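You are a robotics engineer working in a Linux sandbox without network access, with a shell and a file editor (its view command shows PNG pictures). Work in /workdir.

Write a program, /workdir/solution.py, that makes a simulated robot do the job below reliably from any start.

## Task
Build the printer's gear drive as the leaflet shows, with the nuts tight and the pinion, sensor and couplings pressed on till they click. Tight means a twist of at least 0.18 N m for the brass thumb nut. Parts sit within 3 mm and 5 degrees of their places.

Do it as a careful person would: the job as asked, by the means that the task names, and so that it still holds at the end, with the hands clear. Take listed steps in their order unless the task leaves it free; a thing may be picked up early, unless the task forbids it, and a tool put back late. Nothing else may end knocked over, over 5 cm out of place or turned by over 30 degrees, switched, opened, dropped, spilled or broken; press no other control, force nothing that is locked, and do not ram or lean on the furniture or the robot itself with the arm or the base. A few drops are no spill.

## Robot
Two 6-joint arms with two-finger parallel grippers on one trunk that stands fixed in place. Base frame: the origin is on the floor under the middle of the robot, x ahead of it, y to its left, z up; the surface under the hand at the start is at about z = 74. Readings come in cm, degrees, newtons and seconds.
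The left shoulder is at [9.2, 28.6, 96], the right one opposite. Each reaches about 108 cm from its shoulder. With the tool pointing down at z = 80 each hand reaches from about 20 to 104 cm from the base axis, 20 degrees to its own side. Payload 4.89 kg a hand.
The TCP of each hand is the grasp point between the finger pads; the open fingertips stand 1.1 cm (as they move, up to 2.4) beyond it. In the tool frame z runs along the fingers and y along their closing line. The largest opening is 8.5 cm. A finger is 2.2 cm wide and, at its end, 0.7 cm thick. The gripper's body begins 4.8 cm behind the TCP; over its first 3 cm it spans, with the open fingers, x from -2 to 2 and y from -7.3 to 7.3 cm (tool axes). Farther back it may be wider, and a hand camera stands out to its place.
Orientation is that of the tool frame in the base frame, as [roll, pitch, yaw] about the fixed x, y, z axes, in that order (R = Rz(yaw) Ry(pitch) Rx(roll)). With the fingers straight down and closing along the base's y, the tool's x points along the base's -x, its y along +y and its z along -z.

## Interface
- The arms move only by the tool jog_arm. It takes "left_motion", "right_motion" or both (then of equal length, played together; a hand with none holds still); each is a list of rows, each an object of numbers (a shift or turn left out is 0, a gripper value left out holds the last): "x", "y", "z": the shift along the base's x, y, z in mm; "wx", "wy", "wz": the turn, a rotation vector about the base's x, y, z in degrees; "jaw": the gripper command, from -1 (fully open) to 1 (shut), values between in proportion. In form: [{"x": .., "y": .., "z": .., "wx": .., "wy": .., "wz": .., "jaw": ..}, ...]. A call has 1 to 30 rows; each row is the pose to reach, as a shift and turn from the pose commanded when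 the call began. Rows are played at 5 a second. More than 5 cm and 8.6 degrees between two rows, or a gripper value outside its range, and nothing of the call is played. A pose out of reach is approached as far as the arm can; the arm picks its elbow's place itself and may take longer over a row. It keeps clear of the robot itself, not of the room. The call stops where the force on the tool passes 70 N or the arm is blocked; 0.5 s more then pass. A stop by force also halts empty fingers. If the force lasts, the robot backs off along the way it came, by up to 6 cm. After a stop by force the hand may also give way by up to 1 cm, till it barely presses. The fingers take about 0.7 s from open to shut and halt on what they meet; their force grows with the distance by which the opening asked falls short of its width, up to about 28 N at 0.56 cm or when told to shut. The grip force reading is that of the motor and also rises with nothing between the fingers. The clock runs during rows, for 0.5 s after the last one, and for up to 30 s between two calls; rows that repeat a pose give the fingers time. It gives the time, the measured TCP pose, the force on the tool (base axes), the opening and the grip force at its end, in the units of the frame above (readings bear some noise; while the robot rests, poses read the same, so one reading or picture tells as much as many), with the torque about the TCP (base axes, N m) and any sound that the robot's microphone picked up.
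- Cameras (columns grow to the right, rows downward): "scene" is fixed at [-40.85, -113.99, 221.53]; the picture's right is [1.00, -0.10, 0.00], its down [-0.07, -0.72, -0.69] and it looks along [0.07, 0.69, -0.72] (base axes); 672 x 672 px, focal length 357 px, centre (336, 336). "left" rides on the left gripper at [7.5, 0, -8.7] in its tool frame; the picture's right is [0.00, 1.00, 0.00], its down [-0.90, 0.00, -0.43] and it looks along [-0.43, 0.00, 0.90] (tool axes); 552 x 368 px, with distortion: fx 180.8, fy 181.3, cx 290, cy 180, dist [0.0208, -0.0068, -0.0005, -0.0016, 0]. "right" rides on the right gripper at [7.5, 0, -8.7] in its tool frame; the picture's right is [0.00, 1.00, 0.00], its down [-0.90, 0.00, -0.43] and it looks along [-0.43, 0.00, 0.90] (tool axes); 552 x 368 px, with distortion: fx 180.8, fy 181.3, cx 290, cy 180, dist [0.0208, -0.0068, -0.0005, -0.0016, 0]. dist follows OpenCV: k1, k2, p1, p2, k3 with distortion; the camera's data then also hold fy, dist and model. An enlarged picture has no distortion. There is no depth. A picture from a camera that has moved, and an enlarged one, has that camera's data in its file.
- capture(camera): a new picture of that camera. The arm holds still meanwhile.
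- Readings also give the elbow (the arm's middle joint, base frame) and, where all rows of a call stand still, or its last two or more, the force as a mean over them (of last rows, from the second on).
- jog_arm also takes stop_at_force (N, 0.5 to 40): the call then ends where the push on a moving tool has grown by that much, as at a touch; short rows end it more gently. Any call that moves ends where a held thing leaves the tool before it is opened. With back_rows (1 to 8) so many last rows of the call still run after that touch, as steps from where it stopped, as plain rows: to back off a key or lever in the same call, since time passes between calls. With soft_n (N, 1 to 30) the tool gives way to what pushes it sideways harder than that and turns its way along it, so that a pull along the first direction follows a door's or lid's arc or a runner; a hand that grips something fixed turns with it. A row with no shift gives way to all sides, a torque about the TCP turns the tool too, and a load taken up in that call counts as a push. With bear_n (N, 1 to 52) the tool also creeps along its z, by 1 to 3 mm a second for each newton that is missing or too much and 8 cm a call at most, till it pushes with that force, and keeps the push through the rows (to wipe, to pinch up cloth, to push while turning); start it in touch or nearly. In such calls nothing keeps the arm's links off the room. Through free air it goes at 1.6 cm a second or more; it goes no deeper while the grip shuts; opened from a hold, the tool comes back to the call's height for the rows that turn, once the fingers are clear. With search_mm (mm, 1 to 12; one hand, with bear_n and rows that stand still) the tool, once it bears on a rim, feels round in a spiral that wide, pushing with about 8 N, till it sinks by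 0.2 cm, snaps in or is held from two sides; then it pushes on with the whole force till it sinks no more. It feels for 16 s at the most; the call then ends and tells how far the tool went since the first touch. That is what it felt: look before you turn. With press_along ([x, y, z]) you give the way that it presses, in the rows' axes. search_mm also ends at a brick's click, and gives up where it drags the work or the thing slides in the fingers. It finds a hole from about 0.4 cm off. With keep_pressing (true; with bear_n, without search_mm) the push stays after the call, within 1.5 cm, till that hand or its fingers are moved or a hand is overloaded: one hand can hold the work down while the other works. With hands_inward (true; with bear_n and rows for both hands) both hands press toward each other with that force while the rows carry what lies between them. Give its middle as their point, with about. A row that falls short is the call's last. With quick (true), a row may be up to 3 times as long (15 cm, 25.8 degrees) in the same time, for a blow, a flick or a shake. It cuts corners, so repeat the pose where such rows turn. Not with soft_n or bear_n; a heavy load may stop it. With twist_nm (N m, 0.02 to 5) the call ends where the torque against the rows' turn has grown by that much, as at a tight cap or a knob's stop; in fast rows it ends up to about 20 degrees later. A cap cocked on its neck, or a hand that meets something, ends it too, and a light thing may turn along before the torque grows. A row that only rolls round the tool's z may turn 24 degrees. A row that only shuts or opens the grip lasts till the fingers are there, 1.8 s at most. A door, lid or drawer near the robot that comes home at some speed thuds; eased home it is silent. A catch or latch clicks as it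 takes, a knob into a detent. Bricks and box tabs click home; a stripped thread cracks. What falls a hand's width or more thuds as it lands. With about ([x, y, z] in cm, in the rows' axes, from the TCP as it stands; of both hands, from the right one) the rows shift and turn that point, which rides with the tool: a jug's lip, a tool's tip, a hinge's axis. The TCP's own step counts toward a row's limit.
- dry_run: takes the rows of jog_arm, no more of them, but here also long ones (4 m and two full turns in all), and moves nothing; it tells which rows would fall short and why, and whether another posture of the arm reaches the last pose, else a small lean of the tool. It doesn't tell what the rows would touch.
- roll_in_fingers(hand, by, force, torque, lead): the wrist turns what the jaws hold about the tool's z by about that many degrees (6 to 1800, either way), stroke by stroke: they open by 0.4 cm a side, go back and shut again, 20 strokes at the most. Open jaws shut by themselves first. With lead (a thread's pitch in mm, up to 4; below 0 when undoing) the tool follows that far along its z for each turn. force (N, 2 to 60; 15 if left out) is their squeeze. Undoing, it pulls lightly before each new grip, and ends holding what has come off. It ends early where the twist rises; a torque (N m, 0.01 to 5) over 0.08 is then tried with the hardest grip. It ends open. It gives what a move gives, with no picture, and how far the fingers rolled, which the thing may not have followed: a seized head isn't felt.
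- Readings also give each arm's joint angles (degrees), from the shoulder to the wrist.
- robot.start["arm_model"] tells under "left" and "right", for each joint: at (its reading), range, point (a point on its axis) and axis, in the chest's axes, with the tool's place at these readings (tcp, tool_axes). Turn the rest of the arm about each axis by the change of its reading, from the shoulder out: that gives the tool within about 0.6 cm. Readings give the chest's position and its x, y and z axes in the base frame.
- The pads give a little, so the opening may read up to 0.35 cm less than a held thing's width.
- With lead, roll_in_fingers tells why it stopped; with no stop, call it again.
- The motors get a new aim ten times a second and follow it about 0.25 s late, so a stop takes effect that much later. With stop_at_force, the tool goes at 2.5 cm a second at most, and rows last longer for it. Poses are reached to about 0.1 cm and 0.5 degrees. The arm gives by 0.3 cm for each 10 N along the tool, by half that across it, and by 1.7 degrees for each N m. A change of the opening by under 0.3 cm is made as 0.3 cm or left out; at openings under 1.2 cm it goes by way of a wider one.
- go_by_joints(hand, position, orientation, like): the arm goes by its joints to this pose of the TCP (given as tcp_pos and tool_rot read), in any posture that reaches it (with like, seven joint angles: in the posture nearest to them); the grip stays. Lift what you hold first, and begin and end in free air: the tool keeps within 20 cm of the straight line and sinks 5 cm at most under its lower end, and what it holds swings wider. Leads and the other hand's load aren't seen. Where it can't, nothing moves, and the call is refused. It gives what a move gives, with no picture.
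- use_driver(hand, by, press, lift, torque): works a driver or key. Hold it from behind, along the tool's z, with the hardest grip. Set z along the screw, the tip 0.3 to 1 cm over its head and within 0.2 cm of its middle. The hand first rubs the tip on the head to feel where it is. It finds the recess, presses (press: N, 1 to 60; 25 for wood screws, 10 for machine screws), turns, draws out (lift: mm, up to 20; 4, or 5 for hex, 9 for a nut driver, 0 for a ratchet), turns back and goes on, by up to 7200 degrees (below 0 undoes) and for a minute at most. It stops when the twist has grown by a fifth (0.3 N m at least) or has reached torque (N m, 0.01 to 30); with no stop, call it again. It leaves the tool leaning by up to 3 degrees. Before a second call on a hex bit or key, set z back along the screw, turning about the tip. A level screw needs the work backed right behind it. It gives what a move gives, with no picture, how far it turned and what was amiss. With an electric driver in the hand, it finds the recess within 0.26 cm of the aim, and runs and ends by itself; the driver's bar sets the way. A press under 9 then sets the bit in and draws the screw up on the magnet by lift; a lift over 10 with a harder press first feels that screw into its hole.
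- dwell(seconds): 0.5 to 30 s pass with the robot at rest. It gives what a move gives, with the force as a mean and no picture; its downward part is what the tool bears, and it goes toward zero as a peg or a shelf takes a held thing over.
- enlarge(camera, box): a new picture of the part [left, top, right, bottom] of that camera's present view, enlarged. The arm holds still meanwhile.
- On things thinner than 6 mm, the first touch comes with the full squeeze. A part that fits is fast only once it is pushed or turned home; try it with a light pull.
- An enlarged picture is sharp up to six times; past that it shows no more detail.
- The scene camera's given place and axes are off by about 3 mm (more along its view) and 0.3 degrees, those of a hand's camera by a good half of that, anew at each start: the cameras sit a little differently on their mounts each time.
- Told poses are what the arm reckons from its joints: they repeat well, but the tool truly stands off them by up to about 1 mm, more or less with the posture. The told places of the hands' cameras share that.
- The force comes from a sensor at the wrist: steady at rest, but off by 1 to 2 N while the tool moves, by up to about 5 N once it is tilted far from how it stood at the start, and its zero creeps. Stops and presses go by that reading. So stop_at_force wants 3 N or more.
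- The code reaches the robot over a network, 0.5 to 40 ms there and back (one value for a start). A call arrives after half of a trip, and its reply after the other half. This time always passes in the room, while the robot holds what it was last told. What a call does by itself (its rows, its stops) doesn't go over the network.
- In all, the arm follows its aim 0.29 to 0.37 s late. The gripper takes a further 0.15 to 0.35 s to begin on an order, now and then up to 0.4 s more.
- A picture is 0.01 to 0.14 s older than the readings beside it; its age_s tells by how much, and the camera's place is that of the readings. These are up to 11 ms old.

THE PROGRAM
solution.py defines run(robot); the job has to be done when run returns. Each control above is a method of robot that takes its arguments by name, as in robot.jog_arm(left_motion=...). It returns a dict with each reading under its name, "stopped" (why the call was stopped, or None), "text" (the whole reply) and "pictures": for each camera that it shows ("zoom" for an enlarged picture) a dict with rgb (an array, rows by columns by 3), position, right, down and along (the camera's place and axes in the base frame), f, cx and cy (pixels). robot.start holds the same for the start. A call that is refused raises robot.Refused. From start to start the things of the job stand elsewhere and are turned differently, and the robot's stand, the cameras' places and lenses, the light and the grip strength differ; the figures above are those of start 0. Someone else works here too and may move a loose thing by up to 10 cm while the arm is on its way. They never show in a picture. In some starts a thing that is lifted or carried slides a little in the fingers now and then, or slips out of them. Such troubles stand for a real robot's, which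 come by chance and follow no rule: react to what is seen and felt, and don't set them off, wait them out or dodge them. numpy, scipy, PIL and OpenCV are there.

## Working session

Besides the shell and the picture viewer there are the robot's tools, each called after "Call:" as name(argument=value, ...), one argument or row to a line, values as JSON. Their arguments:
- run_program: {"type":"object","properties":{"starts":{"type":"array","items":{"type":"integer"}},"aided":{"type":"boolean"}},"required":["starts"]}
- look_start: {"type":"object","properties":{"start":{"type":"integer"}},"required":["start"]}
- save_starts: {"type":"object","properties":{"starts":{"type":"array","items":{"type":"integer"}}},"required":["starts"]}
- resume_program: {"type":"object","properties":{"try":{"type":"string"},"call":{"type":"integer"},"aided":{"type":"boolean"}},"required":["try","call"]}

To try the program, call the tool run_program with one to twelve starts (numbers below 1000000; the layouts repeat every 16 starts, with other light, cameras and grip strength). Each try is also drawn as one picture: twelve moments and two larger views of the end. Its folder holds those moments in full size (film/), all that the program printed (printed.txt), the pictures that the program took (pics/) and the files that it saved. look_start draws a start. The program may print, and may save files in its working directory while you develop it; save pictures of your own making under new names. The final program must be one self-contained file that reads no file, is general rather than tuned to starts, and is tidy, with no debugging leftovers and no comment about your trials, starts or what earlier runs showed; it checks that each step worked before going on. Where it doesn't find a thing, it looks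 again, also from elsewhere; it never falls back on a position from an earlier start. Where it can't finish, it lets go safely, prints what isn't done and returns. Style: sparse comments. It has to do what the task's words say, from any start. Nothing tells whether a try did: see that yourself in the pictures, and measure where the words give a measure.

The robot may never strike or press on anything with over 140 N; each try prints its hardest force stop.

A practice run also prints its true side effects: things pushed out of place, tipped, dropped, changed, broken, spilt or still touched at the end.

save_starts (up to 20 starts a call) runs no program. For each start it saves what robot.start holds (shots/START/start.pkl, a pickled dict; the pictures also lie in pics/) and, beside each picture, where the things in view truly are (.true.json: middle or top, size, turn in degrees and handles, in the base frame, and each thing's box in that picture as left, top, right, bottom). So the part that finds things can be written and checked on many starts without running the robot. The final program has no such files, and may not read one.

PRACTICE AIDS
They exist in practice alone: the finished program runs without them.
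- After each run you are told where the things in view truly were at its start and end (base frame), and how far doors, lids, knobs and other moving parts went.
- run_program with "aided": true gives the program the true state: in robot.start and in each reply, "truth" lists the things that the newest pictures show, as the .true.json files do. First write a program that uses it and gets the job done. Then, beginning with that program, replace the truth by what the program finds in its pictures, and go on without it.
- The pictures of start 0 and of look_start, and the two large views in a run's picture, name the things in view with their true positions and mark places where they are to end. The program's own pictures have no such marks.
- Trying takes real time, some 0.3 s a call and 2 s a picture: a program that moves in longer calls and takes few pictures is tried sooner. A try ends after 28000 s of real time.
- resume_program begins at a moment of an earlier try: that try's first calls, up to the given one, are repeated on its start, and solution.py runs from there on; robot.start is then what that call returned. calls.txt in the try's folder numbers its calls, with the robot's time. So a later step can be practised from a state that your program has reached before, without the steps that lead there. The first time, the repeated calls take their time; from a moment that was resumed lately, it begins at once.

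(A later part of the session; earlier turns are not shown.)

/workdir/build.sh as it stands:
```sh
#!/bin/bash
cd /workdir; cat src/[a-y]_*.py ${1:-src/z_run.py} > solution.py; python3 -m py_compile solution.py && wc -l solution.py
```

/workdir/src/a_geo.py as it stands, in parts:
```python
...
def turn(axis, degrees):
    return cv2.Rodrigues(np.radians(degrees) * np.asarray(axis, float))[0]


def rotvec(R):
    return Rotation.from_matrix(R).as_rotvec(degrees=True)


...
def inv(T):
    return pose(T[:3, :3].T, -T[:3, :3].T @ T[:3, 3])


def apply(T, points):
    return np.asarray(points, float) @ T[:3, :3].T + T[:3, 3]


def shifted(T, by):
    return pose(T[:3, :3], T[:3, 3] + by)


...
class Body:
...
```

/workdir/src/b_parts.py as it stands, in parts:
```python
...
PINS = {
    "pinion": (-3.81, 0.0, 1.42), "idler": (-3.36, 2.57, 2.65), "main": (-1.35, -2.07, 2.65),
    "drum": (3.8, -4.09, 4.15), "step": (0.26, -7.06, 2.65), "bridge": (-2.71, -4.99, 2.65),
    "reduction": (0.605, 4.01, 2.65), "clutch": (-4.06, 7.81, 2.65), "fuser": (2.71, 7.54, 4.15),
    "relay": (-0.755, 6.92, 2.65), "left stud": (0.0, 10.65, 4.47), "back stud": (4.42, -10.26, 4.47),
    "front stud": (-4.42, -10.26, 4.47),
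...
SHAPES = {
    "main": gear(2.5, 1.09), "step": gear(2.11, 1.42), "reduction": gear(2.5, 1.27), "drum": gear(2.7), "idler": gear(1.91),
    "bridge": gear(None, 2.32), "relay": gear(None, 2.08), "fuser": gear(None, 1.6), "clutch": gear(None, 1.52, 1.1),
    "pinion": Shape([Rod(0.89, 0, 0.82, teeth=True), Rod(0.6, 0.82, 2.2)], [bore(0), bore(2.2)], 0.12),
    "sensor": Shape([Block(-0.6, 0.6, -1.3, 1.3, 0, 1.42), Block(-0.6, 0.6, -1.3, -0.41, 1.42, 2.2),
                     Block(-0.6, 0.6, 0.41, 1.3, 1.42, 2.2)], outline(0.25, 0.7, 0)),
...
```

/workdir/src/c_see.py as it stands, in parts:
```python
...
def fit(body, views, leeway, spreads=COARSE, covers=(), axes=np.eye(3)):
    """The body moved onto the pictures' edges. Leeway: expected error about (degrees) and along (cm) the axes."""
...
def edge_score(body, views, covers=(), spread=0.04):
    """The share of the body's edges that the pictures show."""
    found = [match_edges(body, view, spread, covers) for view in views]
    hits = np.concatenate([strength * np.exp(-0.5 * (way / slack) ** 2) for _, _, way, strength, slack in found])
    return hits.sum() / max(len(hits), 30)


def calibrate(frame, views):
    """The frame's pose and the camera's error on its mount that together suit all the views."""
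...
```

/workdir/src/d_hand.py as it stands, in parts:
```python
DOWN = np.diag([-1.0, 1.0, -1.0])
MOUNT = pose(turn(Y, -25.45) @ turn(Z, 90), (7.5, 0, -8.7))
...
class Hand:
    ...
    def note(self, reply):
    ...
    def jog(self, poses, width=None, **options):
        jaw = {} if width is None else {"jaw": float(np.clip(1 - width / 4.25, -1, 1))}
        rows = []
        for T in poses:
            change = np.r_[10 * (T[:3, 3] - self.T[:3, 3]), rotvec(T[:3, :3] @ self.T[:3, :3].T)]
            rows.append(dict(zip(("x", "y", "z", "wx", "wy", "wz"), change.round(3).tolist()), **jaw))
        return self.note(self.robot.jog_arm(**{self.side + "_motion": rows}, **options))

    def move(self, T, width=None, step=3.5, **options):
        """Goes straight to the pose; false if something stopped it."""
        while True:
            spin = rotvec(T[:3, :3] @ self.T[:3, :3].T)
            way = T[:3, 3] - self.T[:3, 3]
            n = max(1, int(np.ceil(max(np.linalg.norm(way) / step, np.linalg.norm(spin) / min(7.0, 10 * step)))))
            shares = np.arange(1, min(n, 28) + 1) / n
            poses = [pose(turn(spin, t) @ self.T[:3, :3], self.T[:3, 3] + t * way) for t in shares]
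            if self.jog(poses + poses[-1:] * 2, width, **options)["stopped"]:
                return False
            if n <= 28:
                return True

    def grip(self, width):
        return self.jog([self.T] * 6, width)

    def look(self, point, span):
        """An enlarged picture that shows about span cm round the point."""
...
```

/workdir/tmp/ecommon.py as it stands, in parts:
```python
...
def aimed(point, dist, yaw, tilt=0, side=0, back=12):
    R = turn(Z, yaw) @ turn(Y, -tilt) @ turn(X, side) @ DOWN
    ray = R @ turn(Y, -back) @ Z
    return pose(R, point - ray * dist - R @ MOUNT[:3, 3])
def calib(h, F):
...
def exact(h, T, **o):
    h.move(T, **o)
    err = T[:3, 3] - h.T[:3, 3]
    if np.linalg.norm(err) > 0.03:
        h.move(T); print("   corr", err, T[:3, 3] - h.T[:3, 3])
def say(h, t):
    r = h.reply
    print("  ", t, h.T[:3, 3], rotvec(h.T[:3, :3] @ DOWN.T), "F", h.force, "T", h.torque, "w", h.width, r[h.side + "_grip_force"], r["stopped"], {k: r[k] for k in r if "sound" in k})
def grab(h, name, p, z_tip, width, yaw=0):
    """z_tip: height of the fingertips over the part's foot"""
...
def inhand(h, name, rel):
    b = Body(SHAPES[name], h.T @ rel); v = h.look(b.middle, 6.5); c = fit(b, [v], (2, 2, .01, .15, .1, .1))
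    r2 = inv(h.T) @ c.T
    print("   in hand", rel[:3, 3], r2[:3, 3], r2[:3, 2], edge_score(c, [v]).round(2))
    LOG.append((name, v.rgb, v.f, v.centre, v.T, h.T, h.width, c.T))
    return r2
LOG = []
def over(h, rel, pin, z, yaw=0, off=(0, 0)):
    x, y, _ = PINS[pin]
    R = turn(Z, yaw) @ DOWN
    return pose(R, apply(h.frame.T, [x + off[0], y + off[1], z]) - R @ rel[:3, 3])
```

```bash
cd /workdir && grep -v '^left_\|^right_\|^chest' runs/010_start0/printed.txt | cut -c1-330 | sed 's/stopped in row.*tool got/STOP/' | head -90
```

```text
left frame [81.9   8.67 77.05] [-0.07 -0.04 -0.07] [0.03 0.12 0.03]
main at [80.06 35.29 74.6 ] 0.69
   corr [-0.05 -0.06  0.02] [0.08 0.03 0.02]
   before [79.98 35.26 78.87] [ 0.1 -0.2  0.2] F [ 0.1  0.3 -0.3] T [-0.04  0.03  0.01] w 2.75 0.1 None {}
   shut [79.98 35.26 78.87] [ 0.1 -0.2  0.2] F [ 0.   0.3 -0.2] T [-0.04  0.01  0.01] w 1.2 27.7 None {}
   lifted [80.03 35.24 86.9 ] [ 0.1 -0.2  0.2] F [ 0.   0.7 -0.6] T [-0.09 -0.01 -0.01] w 1.2 28.2 None {}
   in hand [-0.07  0.02  4.27] [-0.12 -0.    4.25] [-0.01 -0.   -1.  ] 0.73
time_s: 37.9
left joints allow a turn about the tool's z of: [190.0, -150.0]
   corr [0.02 0.01 0.04] [-0.01  0.02  0.01]
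   off (0.6, 0) z=2.54 [81.02  6.57 83.84] [-0.2  0.2 -0.2] F [-0.2  0.3  0.3] T [-0.08 -0.01  0.01] w 1.2 27.8 STOP {}
   corr [ 0.02  0.02 -0.02] [ 0.01 -0.   -0.01]
   off (0.3, 0) z=2.58 [80.7   6.62 83.88] [-0.2  0.2 -0.2] F [0.2 0.1 0.5] T [-0.03  0.01  0.01] w 1.2 27.7 STOP {}
   corr [-0.03  0.   -0.02] [-0.04  0.02 -0.  ]
   off (0, 0.2) z=2.57 [80.44  6.8  83.87] [ 0.2  0.1 -0.2] F [-0.1  0.3  0.4] T [-0.06 -0.04  0.01] w 1.2 27.8 STOP {}
   corr [0.02 0.02 0.04] [-0.01  0.02 -0.06]
   off (0.15, 0) z=1.51 [80.54  6.61 82.81] [ 0.3 -0.  -0.2] F [0.  0.8 0.1] T [-0.16 -0.01  0.02] w 1.2 27.7 None {}
   corr [ 0.01  0.02 -0.05] [ 0.01 -0.01  0.06]
   off (0, -0.1) z=2.57 [80.43  6.51 83.87] [-0.2  0.  -0.2] F [0.2 0.1 0.6] T [-0.02 -0.02  0.  ] w 1.2 27.7 STOP {}
   corr [-0.03 -0.01 -0.08] [-0.06  0.02  0.07]
   off (-0.05, 0) z=2.57 [80.39  6.6  83.87] [ 0.2 -0.  -0.4] F [0.9 0.3 0.1] T [-0.05  0.03  0.  ] w 1.2 27.8 STOP {}
   off (0, 0) z=2.43 [80.5   6.59 83.73] [ 0.2 -0.1  0.1] F [1.  0.4 0. ] T [-0.09  0.07  0.  ] w 1.2 27.7 STOP {}
   in hand [-0.12 -0.    4.25] [-0.12 -0.02  4.24] [-0.  0. -1.] 0.71
   corr [0.05 0.01 0.02] [ 0.   -0.04 -0.05]
   home z=2.41 [80.51  6.61 83.7 ] [ 0.2 -0.1 -0.4] F [ 1.4 -0.8 -1.6] T [-0.04 -0.01  0.01] w 1.2 27.7 STOP {}
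time_s: 79.6
left joints allow a turn about the tool's z of: [190.0, -160.0]
STOP
   open [80.42  6.71 83.7 ] [ 0.2 -0.1  0.1] F [ 0.5  0.3 -0.6] T [-0.05  0.06  0.  ] w 2.21 0.0 None {}
drum at [73.04 29.41 74.6 ] 0.71
   corr [0.07 0.   0.07] [-0.03  0.01  0.05]
   before [73.07 29.4  78.19] [-0.   0.1  0.1] F [-0.3 -0.2  0.4] T [ 0.02 -0.06  0.01] w 2.69 0.0 None {}
   shut [73.09 29.38 78.29] [-0.   0.1  0.1] F [-0.1  0.3  0. ] T [-0.05  0.    0.  ] w 1.2 28.0 None {}
   lifted [73.04 29.41 86.29] [-0.1  0.1  0.1] F [ 0.   0.2 -1. ] T [-0.03  0.    0.  ] w 1.2 27.8 None {}
   in hand [0.04 0.03 3.69] [-0.02  0.02  3.66] [-0.   -0.01 -1.  ] 0.81
   corr [-0.03 -0.05  0.02] [0.1  0.09 0.  ]
   search z=0.01 [85.77  4.59 80.71] [0.3 0.5 0.1] F [-0.2  0.4  1.2] T [-0.06 -0.06  0.03] w 1.2 27.7 stopped in row 5 (left hand): it sank and bears again, or is held from two sides; the commanded pose is now the measured one {}
time_s: 106.8
left joints allow a turn about the tool's z of: [190.0, -150.0]
the left tool went since the first touch: [-0.02, 0.01, -3.91]
stopped in row 5 (left hand): it sank and bears again, or is held from two sides; the commanded pose is now the measured one
   home z=0.01 [85.76  4.58 80.71] [ 0.3  0.5 -0. ] F [-0.3  0.2  0.7] T [-0.02 -0.06  0.01] w 1.2 27.8 STOP {}
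right frame [81.88  8.72 77.22] [-0.1  -0.14 -0.1 ] [-0.01  0.04  0.03]
sleeve at [ 75.39 -20.78  74.6 ] 0.81
   corr [-0.06  0.01  0.06] [ 0.07  0.01 -0.07]
   before [ 75.32 -20.79  78.31] [-0.1 -0.2 -0.1] F [ 0.5 -0.6  0.4] T [0.11 0.04 0.  ] w 2.88 0.0 None {}
   shut [ 75.33 -20.79  78.31] [ 0.   0.3 -0.1] F [0.5 0.2 0.9] T [-0.01  0.04  0.01] w 1.36 27.9 None {}
   lifted [ 75.38 -20.81  86.25] [ 0.   0.1 -0.1] F [-0.1 -0.5 -0.3] T [ 0.07 -0.03  0.  ] w 1.36 28.5 None {}
   in hand [-0.08  0.01  3.71] [-0.13  0.04  3.68] [-0.01 -0.   -1.  ] 0.77
   corr [ 0.02 -0.09 -0.01] [-0.07  0.05 -0.02]
   home z=4.18 [77.32 -1.61 85.08] [-0.  -0.4 -0.1] F [-0.3 -0.2  1.8] T [ 0.04 -0.02  0.01] w 1.36 27.5 STOP {}
nut at [ 57.9  -24.13  74.  ] 0.92
   corr [-0.   -0.06  0.  ] [-0.    0.04 -0.03]
   before [ 57.9  -24.17  76.92] [ 0.1 -0.  -0.1] F [ 0.2 -0.7  0.2] T [0.09 0.01 0.  ] w 4.07 0.2 None {}
   shut [ 57.9  -24.17  76.92] [ 0.1 -0.  -0.1] F [-0.1 -0.6  0.2] T [ 0.09 -0.01  0.  ] w 2.56 28.1 None {}
   lifted [ 57.9  -24.19  84.92] [ 0.1 -0.  -0.1] F [-0.5 -0.3  0. ] T [ 0.06 -0.08 -0.01] w 2.56 27.4 None {}
   in hand [0.   0.03 2.92] [-0.07  0.05  2.86] [ 0.  0. -1.] 0.91
   corr [ 0.05  0.03 -0.04] [-0.06  0.01  0.06]
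   nut z=4.23 [77.39 -1.62 84.31] [ 0.2  0.1 -0.1] F [-0.5 -0.4  1.3] T [ 0.03 -0.01  0.  ] w 2.56 27.9 STOP {}
time_s: 168.8
right joints allow a turn about the tool's z of: [150.0, -190.0]
STOP
   roll [77.49 -1.52 84.06] [ 0.6  0.5 -0.2] F [-0.2 -0.7  0. ] T [ 0.11 -0.05  0.  ] w 3.84 0.1 None {}
time_s: 220.8

   nut z 3.675907185243659 3.9811184473290666 0.8901065333639828
   roll [77.49 -1.55 83.83] [ 1.2   1.1  -0.11] F [ 0.1 -0.4  0.4] T [ 0.07 -0.01  0.  ] w 3.84 0.0 None {}
time_s: 273.5
righ
   nut z 3.4608562967125067 3.751739612331008 0.8994918089016904
   roll [77.49 -1.57 83.69] [ 2.1   1.   -0.22] F [ 0.  -0.5  0.4] T [ 0.06 -0.01 -0.01] w 3.84 0.0 None {}
time_s: 325.9
rig
   nut z 3.273721664762917 3.6138370415614816 0.8852531301848354
coupling at [ 61.88 -30.28  74.  ] 0.87
   corr [-0.04 -0.    0.05] [-0.04 -0.    0.05]
   before [ 61.92 -30.28  76.68] [ 0.2 -0.  -0.1] F [-0.5 -0.7  1.1] T [ 0.08 -0.07  0.  ] w 3.23 0.0 None {}
   shut [ 61.92 -30.28  76.71] [ 0.2 -0.  -0.1] F [-0.3 -1.   0.9] T [ 0.12 -0.06  0.  ] w 1.76 28.6 None {}
   lifted [ 61.87 -30.27  84.75] [ 0.2  0.1 -0.1] F [ 0.  -0.4  0.2] T [ 0.06 -0.02 -0.02] w 1.76 28.2 None {}
   in hand [ 0.04 -0.01  2.71] [-0.    0.01  2.69] [-0.  0. -1.] 0.76
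   corr [ 3.42  6.47 -3.56] [ 3.32  6.3  -3.31]
   cpl z=2.15 [81.83 14.01 82.05] [ 3.2  -4.3   0.22] F [ 0.3 -0.5  2.1] T [ 0.06 -0.05  0.02] w 1.76 27.9 STOP {}
time_s: 407.6
   cpl z=2.11 [81.87 14.23 82.  ] [ 3.59 -4.41 -0.16] F [-2.1  0.7  5.2] T [-0.03  0.04 -0.01] w 1.76 27.4 STOP {}
time_s: 605.9
   cpl z=2.11 [81.89 14.23 82.01] [ 3.39 -4.5  -0.07] F [-2.6  0.5  4. ] T [ 0.03 -0.04 -0.01] w 1.76 27.5 STOP {}
time_s: 747.0
   cpl z=2.13 [81.91 14.2  82.03] [ 3.39 -4.5   0.03] F [-2.6 -0.3  5.3] T [ 0.1   0.   -0.02] w 1.76 28.6 STOP {}
time_s: 867.5
   cpl z=2.13 [81.88 14.18 82.03] [ 3.29 -4.6   0.03] F [-2.   0.1  5.3] T [ 0.06  0.01 -0.03] w 1.76 27.9 STOP {}
```

View /workdir/runs/010_start0/film.png

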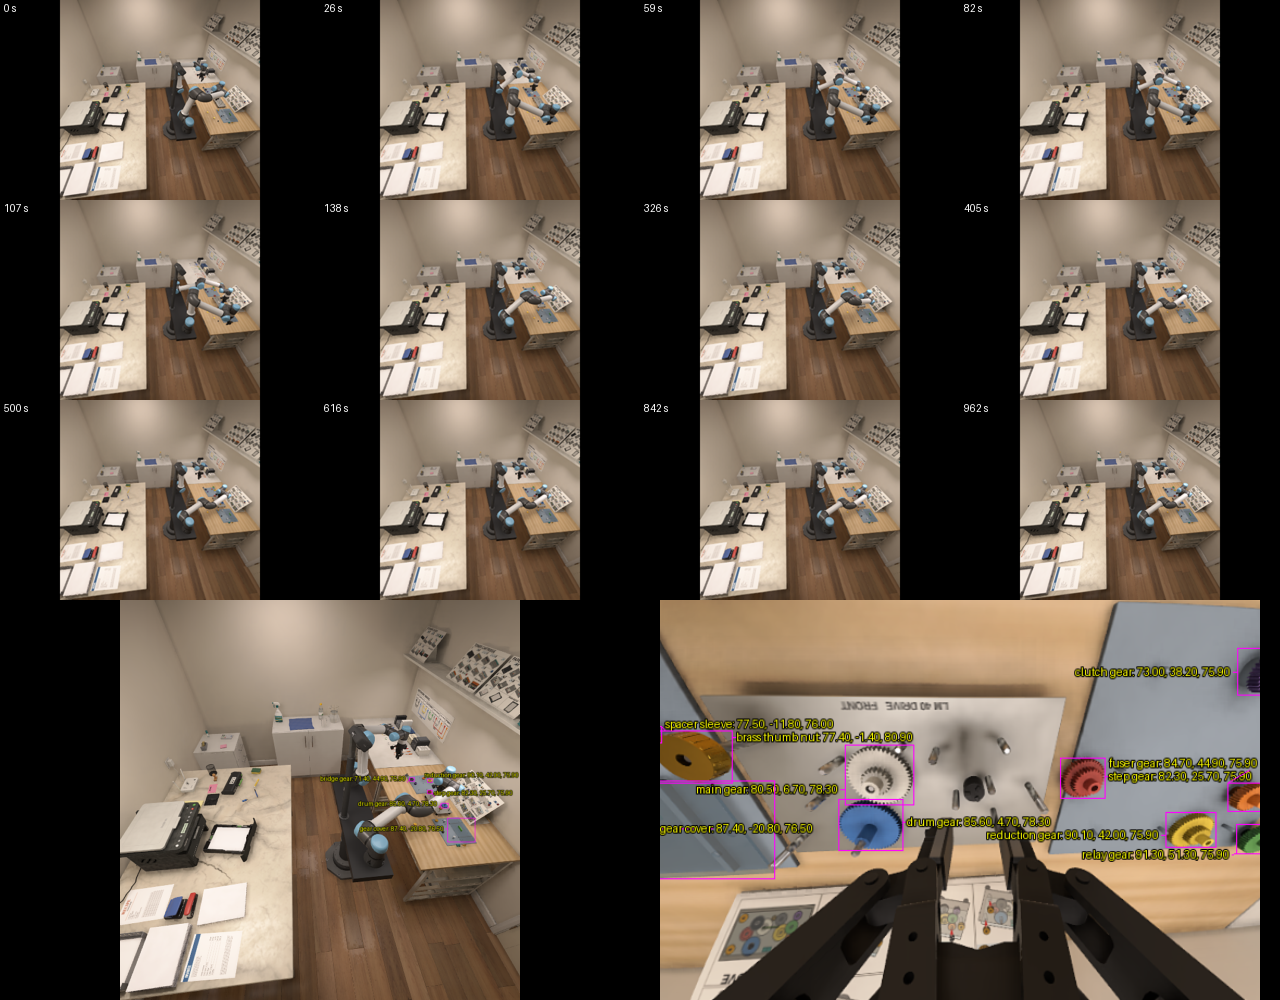

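```bash
cd /workdir; ls -la --time-style=full-iso runs/010_start0 | head; ls -la --time-style=full-iso solution.py; ls -la --time-style=full-iso runs/010_start0/pics | sed -n '4,6p;$p'; grep -n "roll\|enlarge" runs/010_start0/calls.txt | head -30; sed -n '/^   search/,/^   home/p' runs/010_start0/printed.txt
```

```text
total 5312
drwxr-xr-x  4 agent agent    4096 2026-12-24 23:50:48.662139412 +0000 .
drwxr-xr-x 25 agent agent    4096 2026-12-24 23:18:26.322068421 +0000 ..
-rw-r--r--  1 agent agent   11407 1970-01-01 00:00:00.000000000 +0000 calls.txt
drwxr-xr-x  2 agent agent    4096 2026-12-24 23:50:48.622139410 +0000 film
-rw-r--r--  1 agent agent 1046986 1970-01-01 00:00:00.000000000 +0000 film.png
-rw-r--r--  1 agent agent 4316591 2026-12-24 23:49:59.136199390 +0000 log.pkl
drwxr-xr-x  2 agent agent    4096 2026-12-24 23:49:59.126682151 +0000 pics
-rw-r--r--  1 agent agent   14829 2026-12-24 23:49:53.286137388 +0000 printed.txt
-rw-r--r--  1 agent agent   27150 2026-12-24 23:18:26.328433360 +0000 solution.py
-rw-r--r-- 1 agent agent 27150 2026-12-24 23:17:32.274066445 +0000 solution.py
-rw-r--r-- 1 agent agent    273 1970-01-01 00:00:00.000000000 +0000 000_left.json
-rw-r--r-- 1 agent agent 248754 1970-01-01 00:00:00.000000000 +0000 000_left.png
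-rw-r--r-- 1 agent agent    274 1970-01-01 00:00:00.000000000 +0000 000_right.json
-rw-r--r-- 1 agent agent 258964 1970-01-01 00:00:00.000000000 +0000 626_zoom.png
3:3 7.4 s enlarge
5:5 11.3 s enlarge
7:7 13.8 s enlarge
9:9 17.5 s enlarge
11:11 20.0 s enlarge
14:14 25.6 s enlarge
22:22 37.9 s enlarge
50:50 75.5 s enlarge
58:58 87.5 s enlarge
66:66 99.6 s enlarge
75:75 121.4 s enlarge
77:77 123.9 s enlarge
80:80 128.4 s enlarge
88:88 139.9 s enlarge
96:96 152.2 s enlarge
104:104 164.6 s enlarge
108:108 220.8 s roll_in_fingers
109:109 220.8 s enlarge
110:110 273.5 s roll_in_fingers
111:111 273.5 s enlarge
112:112 325.9 s roll_in_fingers
113:113 325.9 s enlarge
118:118 334.1 s enlarge
126:126 346.4 s enlarge
575:575 958.1 s enlarge
578:578 962.1 s enlarge
   search z=0.01 [85.77  4.59 80.71] [0.3 0.5 0.1] F [-0.2  0.4  1.2] T [-0.06 -0.06  0.03] w 1.2 27.7 stopped in row 5 (left hand): it sank and bears again, or is held from two sides; the commanded pose is now the measured one {}
time_s: 106.8
left_tcp_pos: [85.77, 4.59, 80.71]
left_tool_rot: [179.7, -0.5, -179.9]
left_force: [-0.2, 0.4, 1.2]
left_mean force: [-1.12, 0.56, 1.99]
left_torque: [-0.06, -0.06, 0.03]
left_width: 1.2
left_grip_force: 27.7
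left_joint angles: [16.4, 66.4, 0.0, 35.3, 101.1, 90.2, 16.5]
left_elbow: [43.19, 30.29, 113.0]
right_tcp_pos: [49.97, -48.0, 103.96]
right_tool_rot: [180.0, 0.0, -180.0]
right_force: [-0.3, -0.7, -0.1]
right_mean force: [-0.34, -0.76, 0.02]
right_torque: [0.11, -0.06, 0.0]
right_width: 8.53
right_grip_force: 0.1
right_joint angles: [-25.3, -7.6, 0.0, 112.3, 104.8, 90.0, -25.3]
right_elbow: [1.2, -39.0, 138.1]
left joints allow a turn about the tool's z of: [190.0, -150.0]
the left tool went since the first touch: [-0.02, 0.01, -3.91]
chest position: [0.01, -0.0, 95.99]
chest axes: [[1.0, 0.0, 0.0], [0.0, 1.0, 0.0], [0.0, 0.0, 1.0]]
stopped in row 5 (left hand): it sank and bears again, or is held from two sides; the commanded pose is now the measured one
   home z=0.01 [85.76  4.58 80.71] [ 0.3  0.5 -0. ] F [-0.3  0.2  0.7] T [-0.02 -0.06  0.01] w 1.2 27.8 stopped in row 3 (left hand): the force on the tool changed by as much as was asked; the commanded pose now lies on the row's line, as far along as the tool got {}
```

```bash
cd /workdir
cat > tmp/e3b.py <<'EOF'
import os, time
def txt(h):
    print("      |", " | ".join(l for l in h.reply["text"].split("\n") if not l.startswith(("left_", "right_", "chest")))[:700], [k for k in h.reply if not k.startswith(("left_", "right_", "chest"))], "real", round(time.time() - T0))
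def zof(h, rel): return f"z={(h.T @ rel)[2, 3] - h.frame.T[2, 3]:.2f}"
def touch(h, F):
    z = []
    for p in (F + [-6, -6 * h.sign * -1 * -1, 0], F + [-12, 4 * h.sign, -2.9]):
        p = np.array(p); T = pose(DOWN, p + Z * (2.42 + 1))
        h.move(shifted(T, Z * 6), 0); h.move(T); h.move(shifted(T, -Z * 1.8), step=.15, stop_at_force=3); say(h, "touch"); z.append(h.T[2, 3] - 2.42)
        h.move(shifted(T, Z * 6))
    print("plate, table", z, "seen", h.frame.T[2, 3]); txt(h)
    d = z[0] - h.frame.T[2, 3]
    h.frame.T[2, 3] += d; h.mount = pose(p=-Z * d) @ h.mount
def seat(h, name, rel, pin, top, force=8, mm=4):
    h.move(over(h, rel, pin, 9)); h.move(over(h, rel, pin, top + .4)); rel = inhand(h, name, rel)
    h.move(over(h, rel, pin, top + .1)); h.jog([h.T] * 3, bear_n=force, search_mm=mm); say(h, "search " + zof(h, rel)); txt(h)
    return rel
def run(robot):
    global T0
    T0 = time.time()
    print(os.getcwd()); which = int(os.getcwd().split("start")[-1]) // 16 if "start" in os.getcwd() else int(robot.start["pictures"]["scene"]["position"][0] * 100) % 3
    L, Rr = Hand(robot, "left"), Hand(robot, "right")
    F = np.array([81.9, 8.7, 76.9])
    L.move(pose(DOWN, (50, 48, 104)))
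    h = Rr; calib(h, F); touch(h, F + [0, -9, 0] + Y * 6)
    if which == 0:
        rel = grab(h, "coupling", (61.7, -30.3, 74.0), .3, 1.8)
        rel = seat(h, "coupling", rel, "drum", 4.15, 6)
        for f in (10, 14, 18, 24, 30):
            h.jog([h.T] * 6, bear_n=f); say(h, f"bear {f} " + zof(h, rel)); txt(h)
        rel = inhand(h, "coupling", rel)
        h.move(shifted(h.T, Z * .6), step=.1, stop_at_force=4); say(h, "pull " + zof(h, rel)); txt(h)
        h.grip(3); h.move(shifted(h.T, Z * 5)); h.look(apply(h.frame.T, PINS["drum"]), 6)
        rel = grab(h, "nut", (57.7, -24.2, 74.0), .5, 2.6)
        rel = seat(h, "nut", rel, "front stud", 4.47, 5)
        for k in range(4):
            T = h.T
            h.jog([pose(turn(-Z, 22 * i) @ T[:3, :3], T[:3, 3] - Z * .1 * 22 * i / 360) for i in range(1, 7 if k == 0 else 13)], twist_nm=.1); say(h, "spin"); txt(h)
            h.jog([h.T] * 2, 3.4); say(h, "open"); T = h.T
            h.jog([pose(turn(Z, 22 * i) @ T[:3, :3], T[:3, 3]) for i in range(1, 13)]); say(h, "back")
            h.jog([h.T] * 2, 0); say(h, "shut"); txt(h)
            rel = inhand(h, "nut", rel); print(zof(h, rel))
    else:
        for p, pin in (((75.2, -20.8, 74.6), "front stud"), ((76.7, -28.4, 74.6), "back stud")):
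            rel = grab(h, "sleeve", p, 1.2, 1.4); rel = seat(h, "sleeve", rel, pin, 4.47)
            h.grip(2.4); h.move(shifted(h.T, Z * 8))
        R = turn(Z, 90) @ DOWN
        b = Body(SHAPES["cover"], pose(p=(87.4, -20.8, 75.4)))
        h.move(aimed(b.middle, 20, 20), 2.5); v = h.look(b.middle, 18); b = fit(b, [v], (.3, .3, 2, .3, .3, .05)); print("cover", b.T[:3, 3], rotvec(b.T[:3, :3]), edge_score(b, [v]))
        T = b.T @ pose(R, (-1.11, 0, .6 + 2.42))
        h.move(shifted(T, Z * 5)); h.move(T); h.grip(0); say(h, "shut"); rel = inv(h.T) @ b.T
        h.move(shifted(h.T, Z * 9)); say(h, "lifted")
        h.move(h.frame.T @ pose(p=Z * 6.5) @ inv(rel))
        b = Body(SHAPES["cover"], h.T @ rel); v = h.look(b.middle, 22); v2 = h.look(apply(b.T, [0, -10, 0]), 10); c = fit(b, [v, v2], (1, 1, 1, .2, .2, .1))
        print("cover in hand", (inv(b.T) @ c.T)[:3, 3], rotvec((inv(b.T) @ c.T)[:3, :3]), edge_score(c, [v])); LOG.append(("cover", v.rgb, v.f, v.centre, v.T, h.T, h.width, c.T)); rel = inv(h.T) @ c.T
        h.move(h.frame.T @ pose(p=Z * 4.7) @ inv(rel)); h.jog([h.T] * 3, bear_n=6, search_mm=4); say(h, "search " + zof(h, rel)); txt(h)
        h.grip(2.4); h.move(shifted(h.T, Z * 8))
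        rel = grab(h, "nut", (57.7, -24.2, 74.0), .5, 2.6)
        rel = seat(h, "nut", rel, "front stud", 4.47, 5)
        for k in range(5):
            h.note(robot.roll_in_fingers(hand="right", by=1800, force=20, torque=0.25, lead=1.0)); say(h, "roll " + zof(h, rel)); txt(h)
            b = Body(SHAPES["nut"], h.T @ rel); v = h.look(b.middle, 6); c = fit(b, [v], (1, 1, .01, .02, .02, .5)); print("   nut z", c.T[2, 3] - h.frame.T[2, 3], b.T[2, 3] - h.frame.T[2, 3], edge_score(c, [v]))
            if c.T[2, 3] - h.frame.T[2, 3] < 3.2: break
            h.move(over(h, rel, "front stud", c.T[2, 3] - h.frame.T[2, 3]))
        h.grip(0); T = h.T
        h.jog([pose(turn(-Z, 2 * i) @ T[:3, :3], T[:3, 3]) for i in range(1, 20)], twist_nm=.3); say(h, "twist"); txt(h)
        h.grip(3.6); h.move(shifted(h.T, Z * 8))
    pickle.dump(LOG, open("log.pkl", "wb"))
EOF
python3 - <<'EOF'
s=open('/workdir/src/d_hand.py').read()
old=s[s.index('    def move('):s.index('    def grip(')]
new='''    def move(self, T, width=None, step=3.5, **options):
        """Goes straight to the pose; false if something stopped it."""
        start = self.T
        spin, way = rotvec(T[:3, :3] @ start[:3, :3].T), T[:3, 3] - start[:3, 3]
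        n = max(1, int(np.ceil(max(np.linalg.norm(way) / step, np.linalg.norm(spin) / min(7.0, 10 * step)))))
        poses = [pose(turn(spin, t) @ start[:3, :3], start[:3, 3] + t * way) for t in np.arange(1, n + 1) / n] + [T]
        return not any(self.jog(poses[i:i + 30], width, **options)["stopped"] for i in range(0, len(poses), 30))

'''
open('/workdir/src/d_hand.py','w').write(s.replace(old,new))
s=open('/workdir/tmp/e3b.py').read()
s=s.replace('F + [-6, -6 * h.sign * -1 * -1, 0], F + [-12, 4 * h.sign, -2.9]','F + [-6, 0, 0], F + [-12, 0, -2.9]').replace('touch(h, F + [0, -9, 0] + Y * 6)','touch(h, F + [0, -7.5, 0])')
open('/workdir/tmp/e3b.py','w').write(s)
s=open('/workdir/tmp/ecommon.py').read()
s=s.replace('''    err = T[:3, 3] - h.T[:3, 3]
    if np.linalg.norm(err) > 0.03:
        h.move(T); print("   corr", err, T[:3, 3] - h.T[:3, 3])
''','')
open('/workdir/tmp/ecommon.py','w').write(s)
EOF
cat tmp/ecommon.py tmp/e3b.py > tmp/e3.py; ./build.sh tmp/e3.py
```

```text
592 solution.py
```

Call:
run_program(
  starts=[0,16,32],
)

```text
start 0: the program ran to its end; ended at 128 s after 67 calls; force stops 0; side effects: drv nut is still touched; picture: runs/011_start0/film.png
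truly, at the start (base frame, cm): main gear middle [80.0, 35.3, 75.9], turned 99.0 degrees; bridge gear middle [71.4, 44.9, 75.9], turned -163.0 degrees; step gear middle [82.3, 25.7, 75.9], turned 82.0 degrees; drum gear middle [73.0, 29.4, 75.9], turned -90.0 degrees; idler gear middle [69.8, 53.0, 75.6], turned 83.0 degrees; reduction gear middle [90.1, 42.0, 75.9], turned -93.0 degrees; relay gear middle [91.3, 51.3, 75.9], turned 54.0 degrees; fuser gear middle [84.7, 44.9, 75.9], turned 8.0 degrees; clutch gear middle [73.0, 38.2, 75.9], turned -90.0 degrees; gear cover middle [87.4, -20.8, 76.5], turned -90.0 degrees; spacer sleeve middle [76.7, -28.4, 76.0], turned 38.0 degrees; spacer sleeve middle [77.5, -11.8, 76.0], turned 71.0 degrees; spacer sleeve middle [75.2, -20.8, 76.0], turned -127.0 degrees; brass thumb nut middle [71.6, -10.0, 75.3], turned -90.0 degrees; brass thumb nut middle [51.7, -11.7, 74.7], turned 169.0 degrees; brass thumb nut middle [57.7, -24.2, 74.7], turned 70.0 degrees
truly, at the end (base frame, cm): main gear middle [80.0, 35.3, 75.9], turned 99.0 degrees; bridge gear middle [71.4, 44.9, 75.9], turned -163.0 degrees; step gear middle [82.3, 25.7, 75.9], turned 82.0 degrees; drum gear middle [73.0, 29.4, 75.9], turned -90.0 degrees; idler gear middle [69.8, 53.0, 75.6], turned 83.0 degrees; reduction gear middle [90.1, 42.0, 75.9], turned -93.0 degrees; relay gear middle [91.3, 51.3, 75.9], turned 54.0 degrees; fuser gear middle [84.7, 44.9, 75.9], turned 8.0 degrees; clutch gear middle [73.0, 38.2, 75.9], turned -90.0 degrees; gear cover middle [87.4, -20.8, 76.5], turned -90.0 degrees; spacer sleeve middle [76.7, -28.4, 76.0], turned 38.0 degrees; spacer sleeve middle [77.5, -11.8, 76.0], turned 71.0 degrees; spacer sleeve middle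 [75.2, -20.8, 76.0], turned -127.0 degrees; brass thumb nut middle [71.6, -10.0, 75.3], turned -90.0 degrees; brass thumb nut middle [51.7, -11.7, 74.7], turned 169.0 degrees; brass thumb nut middle [77.5, -1.5, 81.2], turned -132.0 degrees
 "right joints allow a turn about the tool's z of", 'pictures'] real 187
   open [77.58 -1.51 83.49] [  -0.36   -0.44 -132.1 ] F [-1.1  0.1 -0.2] T [-0.01 -0.18  0.01] w 3.44 0.0 None {}
   back [77.56 -1.56 83.46] [  0.74  -0.19 132.3 ] F [-0.1 -0.5 -0.2] T [ 0.08 -0.03  0.  ] w 3.44 0.0 None {}
   shut [77.52 -1.61 83.47] [  0.79  -0.08 131.7 ] F [-2.9 -2.1  1. ] T [ 0.   -0.02  0.02] w 2.56 27.6 None {}
      | time_s: 107.8 | right joints allow a turn about the tool's z of: [280.0, -60.0] ['stopped', 'text', 'time_s', "right joints allow a turn about the tool's z of", 'pictures'] real 195
   in hand [-0.14  0.14  2.88] [-0.19  0.12  2.87] [-0.02 -0.   -1.  ] 0.9
z=3.63
   spin [77.5  -1.48 83.39] [  -0.35   -0.15 -131.9 ] F [-2.   1.7  0.1] T [0.09 0.   0.03] w 2.56 27.8 None {}
      | time_s: 110.9 | right joints allow a turn about the tool's z of: [20.0, -320.0] ['stopped', 'text', 'time_s', "right joints allow a turn about the tool's z of", 'pictures'] real 202
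   open [77.55 -1.53 83.4 ] [  -0.35   -0.15 -131.9 ] F [-0.3 -0.4  0.2] T [ 0.05 -0.06  0.  ] w 3.4 0.1 None {}
   back [77.54 -1.51 83.41] [  0.56   0.02 131.9 ] F [-0.9 -0.7  0.4] T [ 0.1  -0.15  0.  ] w 3.4 0.1 None {}
   shut [77.49 -1.56 83.42] [  0.67   0.25 131.9 ] F [-3.1 -2.3  0.7] T [ 0.02 -0.05 -0.01] w 2.6 28.1 None {}
      | time_s: 116.9 | right joints allow a turn about the tool's z of: [280.0, -60.0] ['stopped', 'text', 'time_s', "right joints allow a turn about the tool's z of", 'pictures'] real 209
   in hand [-0.19  0.12  2.87] [-0.16  0.11  2.91] [-0.02  0.   -1.  ] 0.91
z=3.54
   spin [77.49 -1.51 83.36] [  -0.68   -0.02 -132.2 ] F [-4.6 -1.2  0.8] T [ 0.13 -0.08  0.02] w 2.6 28.3 None {}
      | time_s: 121.3 | right joints allow a turn about the tool's z of: [20.0, -320.0] ['stopped', 'text', 'time_s', "right joints allow a turn about the tool's z of", 'pictures'] real 220
   open [77.49 -1.51 83.36] [  -0.63   -0.14 -132.2 ] F [-0.7 -0.8  0.2] T [ 0.11 -0.11 -0.01] w 3.4 0.0 None {}
   back [77.59 -1.5  83.33] [  0.69  -0.31 131.9 ] F [-0.5 -0.6  0.3] T [ 0.1  -0.07  0.01] w 3.4 0.1 None {}
   shut [77.48 -1.58 83.33] [  0.79  -0.08 131.9 ] F [-2.7 -3.1  1. ] T [0.07 0.02 0.  ] w 2.56 27.9 None {}
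      | time_s: 127.7 | right joints allow a turn about the tool's z of: [280.0, -60.0] ['stopped', 'text', 'time_s', "right joints allow a turn about the tool's z of", 'pictures'] real 228
   in hand [-0.16  0.11  2.91] [-0.18  0.11  2.92] [-0.02  0.   -1.  ] 0.91
z=3.44

start 16: the program ran to its end; ended at 257 s after 75 calls; force stops 0; side effects: none; picture: runs/011_start16/film.png
truly, at the start (base frame, cm): main gear middle [80.0, 35.3, 75.9], turned 99.0 degrees; bridge gear middle [71.4, 44.9, 75.9], turned -163.0 degrees; step gear middle [82.3, 25.7, 75.9], turned 82.0 degrees; drum gear middle [73.0, 29.4, 75.9], turned -90.0 degrees; idler gear middle [69.8, 53.0, 75.6], turned 83.0 degrees; reduction gear middle [90.1, 42.0, 75.9], turned -93.0 degrees; relay gear middle [91.3, 51.3, 75.9], turned 54.0 degrees; fuser gear middle [84.7, 44.9, 75.9], turned 8.0 degrees; clutch gear middle [73.0, 38.2, 75.9], turned -90.0 degrees; gear cover middle [87.4, -20.8, 76.5], turned -90.0 degrees; spacer sleeve middle [76.7, -28.4, 76.0], turned 39.0 degrees; spacer sleeve middle [77.5, -11.8, 76.0], turned 71.0 degrees; spacer sleeve middle [75.2, -20.8, 76.0], turned -126.0 degrees; brass thumb nut middle [71.6, -10.0, 75.3], turned -90.0 degrees; brass thumb nut middle [51.7, -11.7, 74.7], turned 169.0 degrees; brass thumb nut middle [57.7, -24.1, 74.7], turned 70.0 degrees
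truly, at the end (base frame, cm): main gear middle [80.0, 35.3, 75.9], turned 99.0 degrees; bridge gear middle [71.4, 44.9, 75.9], turned -163.0 degrees; step gear middle [82.3, 25.7, 75.9], turned 82.0 degrees; drum gear middle [73.0, 29.4, 75.9], turned -90.0 degrees; idler gear middle [69.8, 53.0, 75.6], turned 83.0 degrees; reduction gear middle [90.1, 42.0, 75.9], turned -93.0 degrees; relay gear middle [91.3, 51.3, 75.9], turned 54.0 degrees; fuser gear middle [84.7, 44.9, 75.9], turned 8.0 degrees; clutch gear middle [73.0, 38.2, 75.9], turned -90.0 degrees; gear cover middle [81.9, 8.7, 80.8], turned -90.0 degrees; spacer sleeve middle [86.2, -1.5, 78.4], turned 37.0 degrees; spacer sleeve middle [77.5, -11.8, 76.0], turned 71.0 degrees; spacer sleeve middle [77.4, -1.5, 78.4], turned -111.0 degrees; brass thumb nut middle [71.6, -10.0, 75.3], turned -90.0 degrees; brass thumb nut middle [51.7, -11.7, 74.7], turned 169.0 degrees; brass thumb nut middle [77.4, -1.5, 80.9], turned 149.0 degrees
w the measured one ['stopped', 'text', 'time_s', "right joints allow a turn about the tool's z of", 'the right tool went since the first touch', 'stopped in row 3 (right hand)', 'pictures'] real 155
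nut at [ 57.72 -24.2   74.  ] 0.97
   before [ 57.65 -24.23  76.91] [-0.2  0.1 -0.4] F [-0.5  0.3 -0.2] T [-0.05 -0.08  0.02] w 4.08 0.1 None {}
   shut [ 57.76 -24.23  76.92] [-0.1  0.1 -0.4] F [-0.7  0.1  0. ] T [-0.01 -0.13  0.01] w 2.55 36.9 None {}
   lifted [ 57.68 -24.26  84.87] [-0.2  0.1 -0.4] F [-0.4  0.2 -0.8] T [-0.03 -0.07 -0.01] w 2.52 37.8 None {}
   in hand [0.04 0.03 2.92] [ 0.01 -0.04  2.92] [-0. -0. -1.] 0.96
   search z=3.69 [77.48 -1.48 83.6 ] [ 0.   0.1 -0.5] F [-0.7 -0.6  0.5] T [-0.01 -0.03  0.01] w 2.52 37.9 stopped in row 3 (right hand): it sank and bears again, or is held from two sides; the commanded pose is now the measured one {}
      | time_s: 113.5 | right joints allow a turn about the tool's z of: [150.0, -190.0] | the right tool went since the first touch: [0.0, 0.01, -0.01] | stopped in row 3 (right hand): it sank and bears again, or is held from two sides; the commanded pose is now the measured one ['stopped', 'text', 'time_s', "right joints allow a turn about the tool's z of", 'the right tool went since the first touch', 'stopped in row 3 (right hand)', 'pictures'] real 199
   roll z=3.46 [77.44 -1.46 83.37] [   1.08    0.36 -130.8 ] F [-0.3  0.2 -0.1] T [-0.03 -0.06 -0.01] w 3.85 0.0 None {}
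      | time_s: 177.8 | fingers rolled: 1030.0 | strokes: 7 ['stopped', 'text', 'time_s', 'fingers rolled', 'strokes', 'pictures'] real 308
   nut z 3.5332713698530114 3.4617551863346137 0.9130780215366743
   roll z=3.34 [77.42 -1.49 83.25] [  -0.89    0.14 -129.9 ] F [-0.2 -0.2 -0.2] T [ 0.03 -0.06  0.  ] w 3.88 0.0 None {}
      | time_s: 247.2 | fingers rolled: 1030.0 | strokes: 7 ['stopped', 'text', 'time_s', 'fingers rolled', 'strokes', 'pictures'] real 420
   nut z 3.1439675597578685 3.3417183545437723 0.9553439424037172
   twist [77.41 -1.5  83.24] [  -0.93    0.37 -155.5 ] F [-2.5  4.9 -0.4] T [-0.06 -0.12  0.03] w 2.6 37.4 None {}
      | time_s: 253.2 | right hand out of reach, approached as far as the arm can: row 15 (row 15: joint 6 at its end (1 is at the shoulder); short by 0.2 cm and 4.0 degrees) | right joints allow a turn about the tool's z of: [0.0, -350.0] ['stopped', 'text', 'time_s', 'right hand out of reach, approached as far as the arm can', "right joints allow a turn about the tool's z of", 'pictures'] real 435

start 32: the program ran to its end; ended at 296 s after 78 calls; force stops 0; side effects: none; picture: runs/011_start32/film.png
truly, at the start (base frame, cm): main gear middle [80.0, 35.3, 75.9], turned 99.0 degrees; bridge gear middle [71.4, 44.9, 75.9], turned -163.0 degrees; step gear middle [82.3, 25.7, 75.9], turned 82.0 degrees; drum gear middle [73.0, 29.4, 75.9], turned -90.0 degrees; idler gear middle [69.8, 53.0, 75.6], turned 83.0 degrees; reduction gear middle [90.1, 42.0, 75.9], turned -93.0 degrees; relay gear middle [91.3, 51.3, 75.9], turned 54.0 degrees; fuser gear middle [84.7, 44.9, 75.9], turned 8.0 degrees; clutch gear middle [73.0, 38.2, 75.9], turned -90.0 degrees; gear cover middle [87.4, -20.8, 76.5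], turned -90.0 degrees; spacer sleeve middle [76.7, -28.4, 76.0], turned 38.0 degrees; spacer sleeve middle [77.5, -11.8, 76.0], turned 71.0 degrees; spacer sleeve middle [75.2, -20.8, 76.0], turned -127.0 degrees; brass thumb nut middle [71.6, -10.0, 75.3], turned -90.0 degrees; brass thumb nut middle [51.7, -11.7, 74.7], turned 169.0 degrees; brass thumb nut middle [57.7, -24.2, 74.7], turned 70.0 degrees
truly, at the end (base frame, cm): main gear middle [80.0, 35.3, 75.9], turned 99.0 degrees; bridge gear middle [71.4, 44.9, 75.9], turned -163.0 degrees; step gear middle [82.3, 25.7, 75.9], turned 82.0 degrees; drum gear middle [73.0, 29.4, 75.9], turned -90.0 degrees; idler gear middle [69.8, 53.0, 75.6], turned 83.0 degrees; reduction gear middle [90.1, 42.0, 75.9], turned -93.0 degrees; relay gear middle [91.3, 51.3, 75.9], turned 54.0 degrees; fuser gear middle [84.7, 44.9, 75.9], turned 8.0 degrees; clutch gear middle [73.0, 38.2, 75.9], turned -90.0 degrees; gear cover middle [81.8, 8.7, 80.9], turned -91.0 degrees; spacer sleeve middle [86.1, -1.5, 78.4], turned 37.0 degrees; spacer sleeve middle [77.5, -11.8, 76.0], turned 71.0 degrees; spacer sleeve middle [77.3, -1.5, 78.4], turned -126.0 degrees; brass thumb nut middle [71.6, -10.0, 75.3], turned -90.0 degrees; brass thumb nut middle [51.7, -11.7, 74.7], turned 169.0 degrees; brass thumb nut middle [77.3, -1.5, 80.8], turned 44.0 degrees
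8  84.92] [ 0.2  0.1 -0. ] F [ 0.2 -0.7 -1.1] T [ 0.1   0.03 -0.02] w 2.56 34.6 None {}
   in hand [ 0.   -0.02  2.96] [-0.03 -0.    2.97] [-0.    0.01 -1.  ] 0.96
   search z=3.69 [77.4  -1.44 83.65] [ 0.2 -0.1 -0.5] F [0.8 0.1 0.8] T [ 0.11 -0.06 -0.03] w 2.52 34.6 stopped in row 3 (right hand): it sank and bears again, or is held from two sides; the commanded pose is now the measured one {}
      | time_s: 128.7 | right joints allow a turn about the tool's z of: [150.0, -190.0] | the right tool went since the first touch: [-0.01, 0.0, 0.0] | stopped in row 3 (right hand): it sank and bears again, or is held from two sides; the commanded pose is now the measured one ['stopped', 'text', 'time_s', "right joints allow a turn about the tool's z of", 'the right tool went since the first touch', 'stopped in row 3 (right hand)', 'pictures'] real 237
   roll z=3.43 [77.32 -1.42 83.39] [   0.09   -0.79 -129.8 ] F [-0.2 -0.3  0.2] T [ 0.07 -0.04 -0.01] w 3.84 0.0 None {}
      | time_s: 195.2 | fingers rolled: 1030.0 | strokes: 7 ['stopped', 'text', 'time_s', 'fingers rolled', 'strokes', 'pictures'] real 347
   nut z 3.4398399752208064 3.4288786961332534 0.9436368864170372
   roll z=3.23 [77.34 -1.43 83.19] [  -0.26    0.85 -129.8 ] F [-0.1 -0.5 -0.3] T [ 0.09  0.   -0.02] w 3.88 0.1 None {}
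      | time_s: 266.7 | fingers rolled: 1030.0 | strokes: 7 ['stopped', 'text', 'time_s', 'fingers rolled', 'strokes', 'pictures'] real 463
   nut z 3.2000664185046332 3.2288967370277675 0.8942222164958483
   roll z=3.09 [77.3  -1.41 83.05] [   0.05   -0.11 -128.3 ] F [ 0.5 -1.  -0.3] T [0.17 0.07 0.  ] w 3.88 0.1 the twist at the wrist rose to the torque asked for {}
      | time_s: 287.8 | fingers rolled: 78.0 | strokes: 3 | stopped: the twist at the wrist rose to the torque asked for ['stopped', 'text', 'time_s', 'fingers rolled', 'strokes', 'pictures'] real 501
   nut z 3.1490941486927255 3.088652273170865 0.9224509021417752
   twist [77.3  -1.41 83.05] [   0.05   -0.11 -129.4 ] F [-0.4 -0.2  0.2] T [ 0.03 -0.08 -0.19] w 2.56 34.6 stopped in row 3 (right hand): the torque grew by the amount asked; the commanded pose is now the measured one {}
      | time_s: 291.3 | right joints allow a turn about the tool's z of: [20.0, -320.0] | stopped in row 3 (right hand): the torque grew by the amount asked; the commanded pose is now the measured one ['stopped', 'text', 'time_s', "right joints allow a turn about the tool's z of", 'stopped in row 3 (right hand)', 'pictures'] real 509
```

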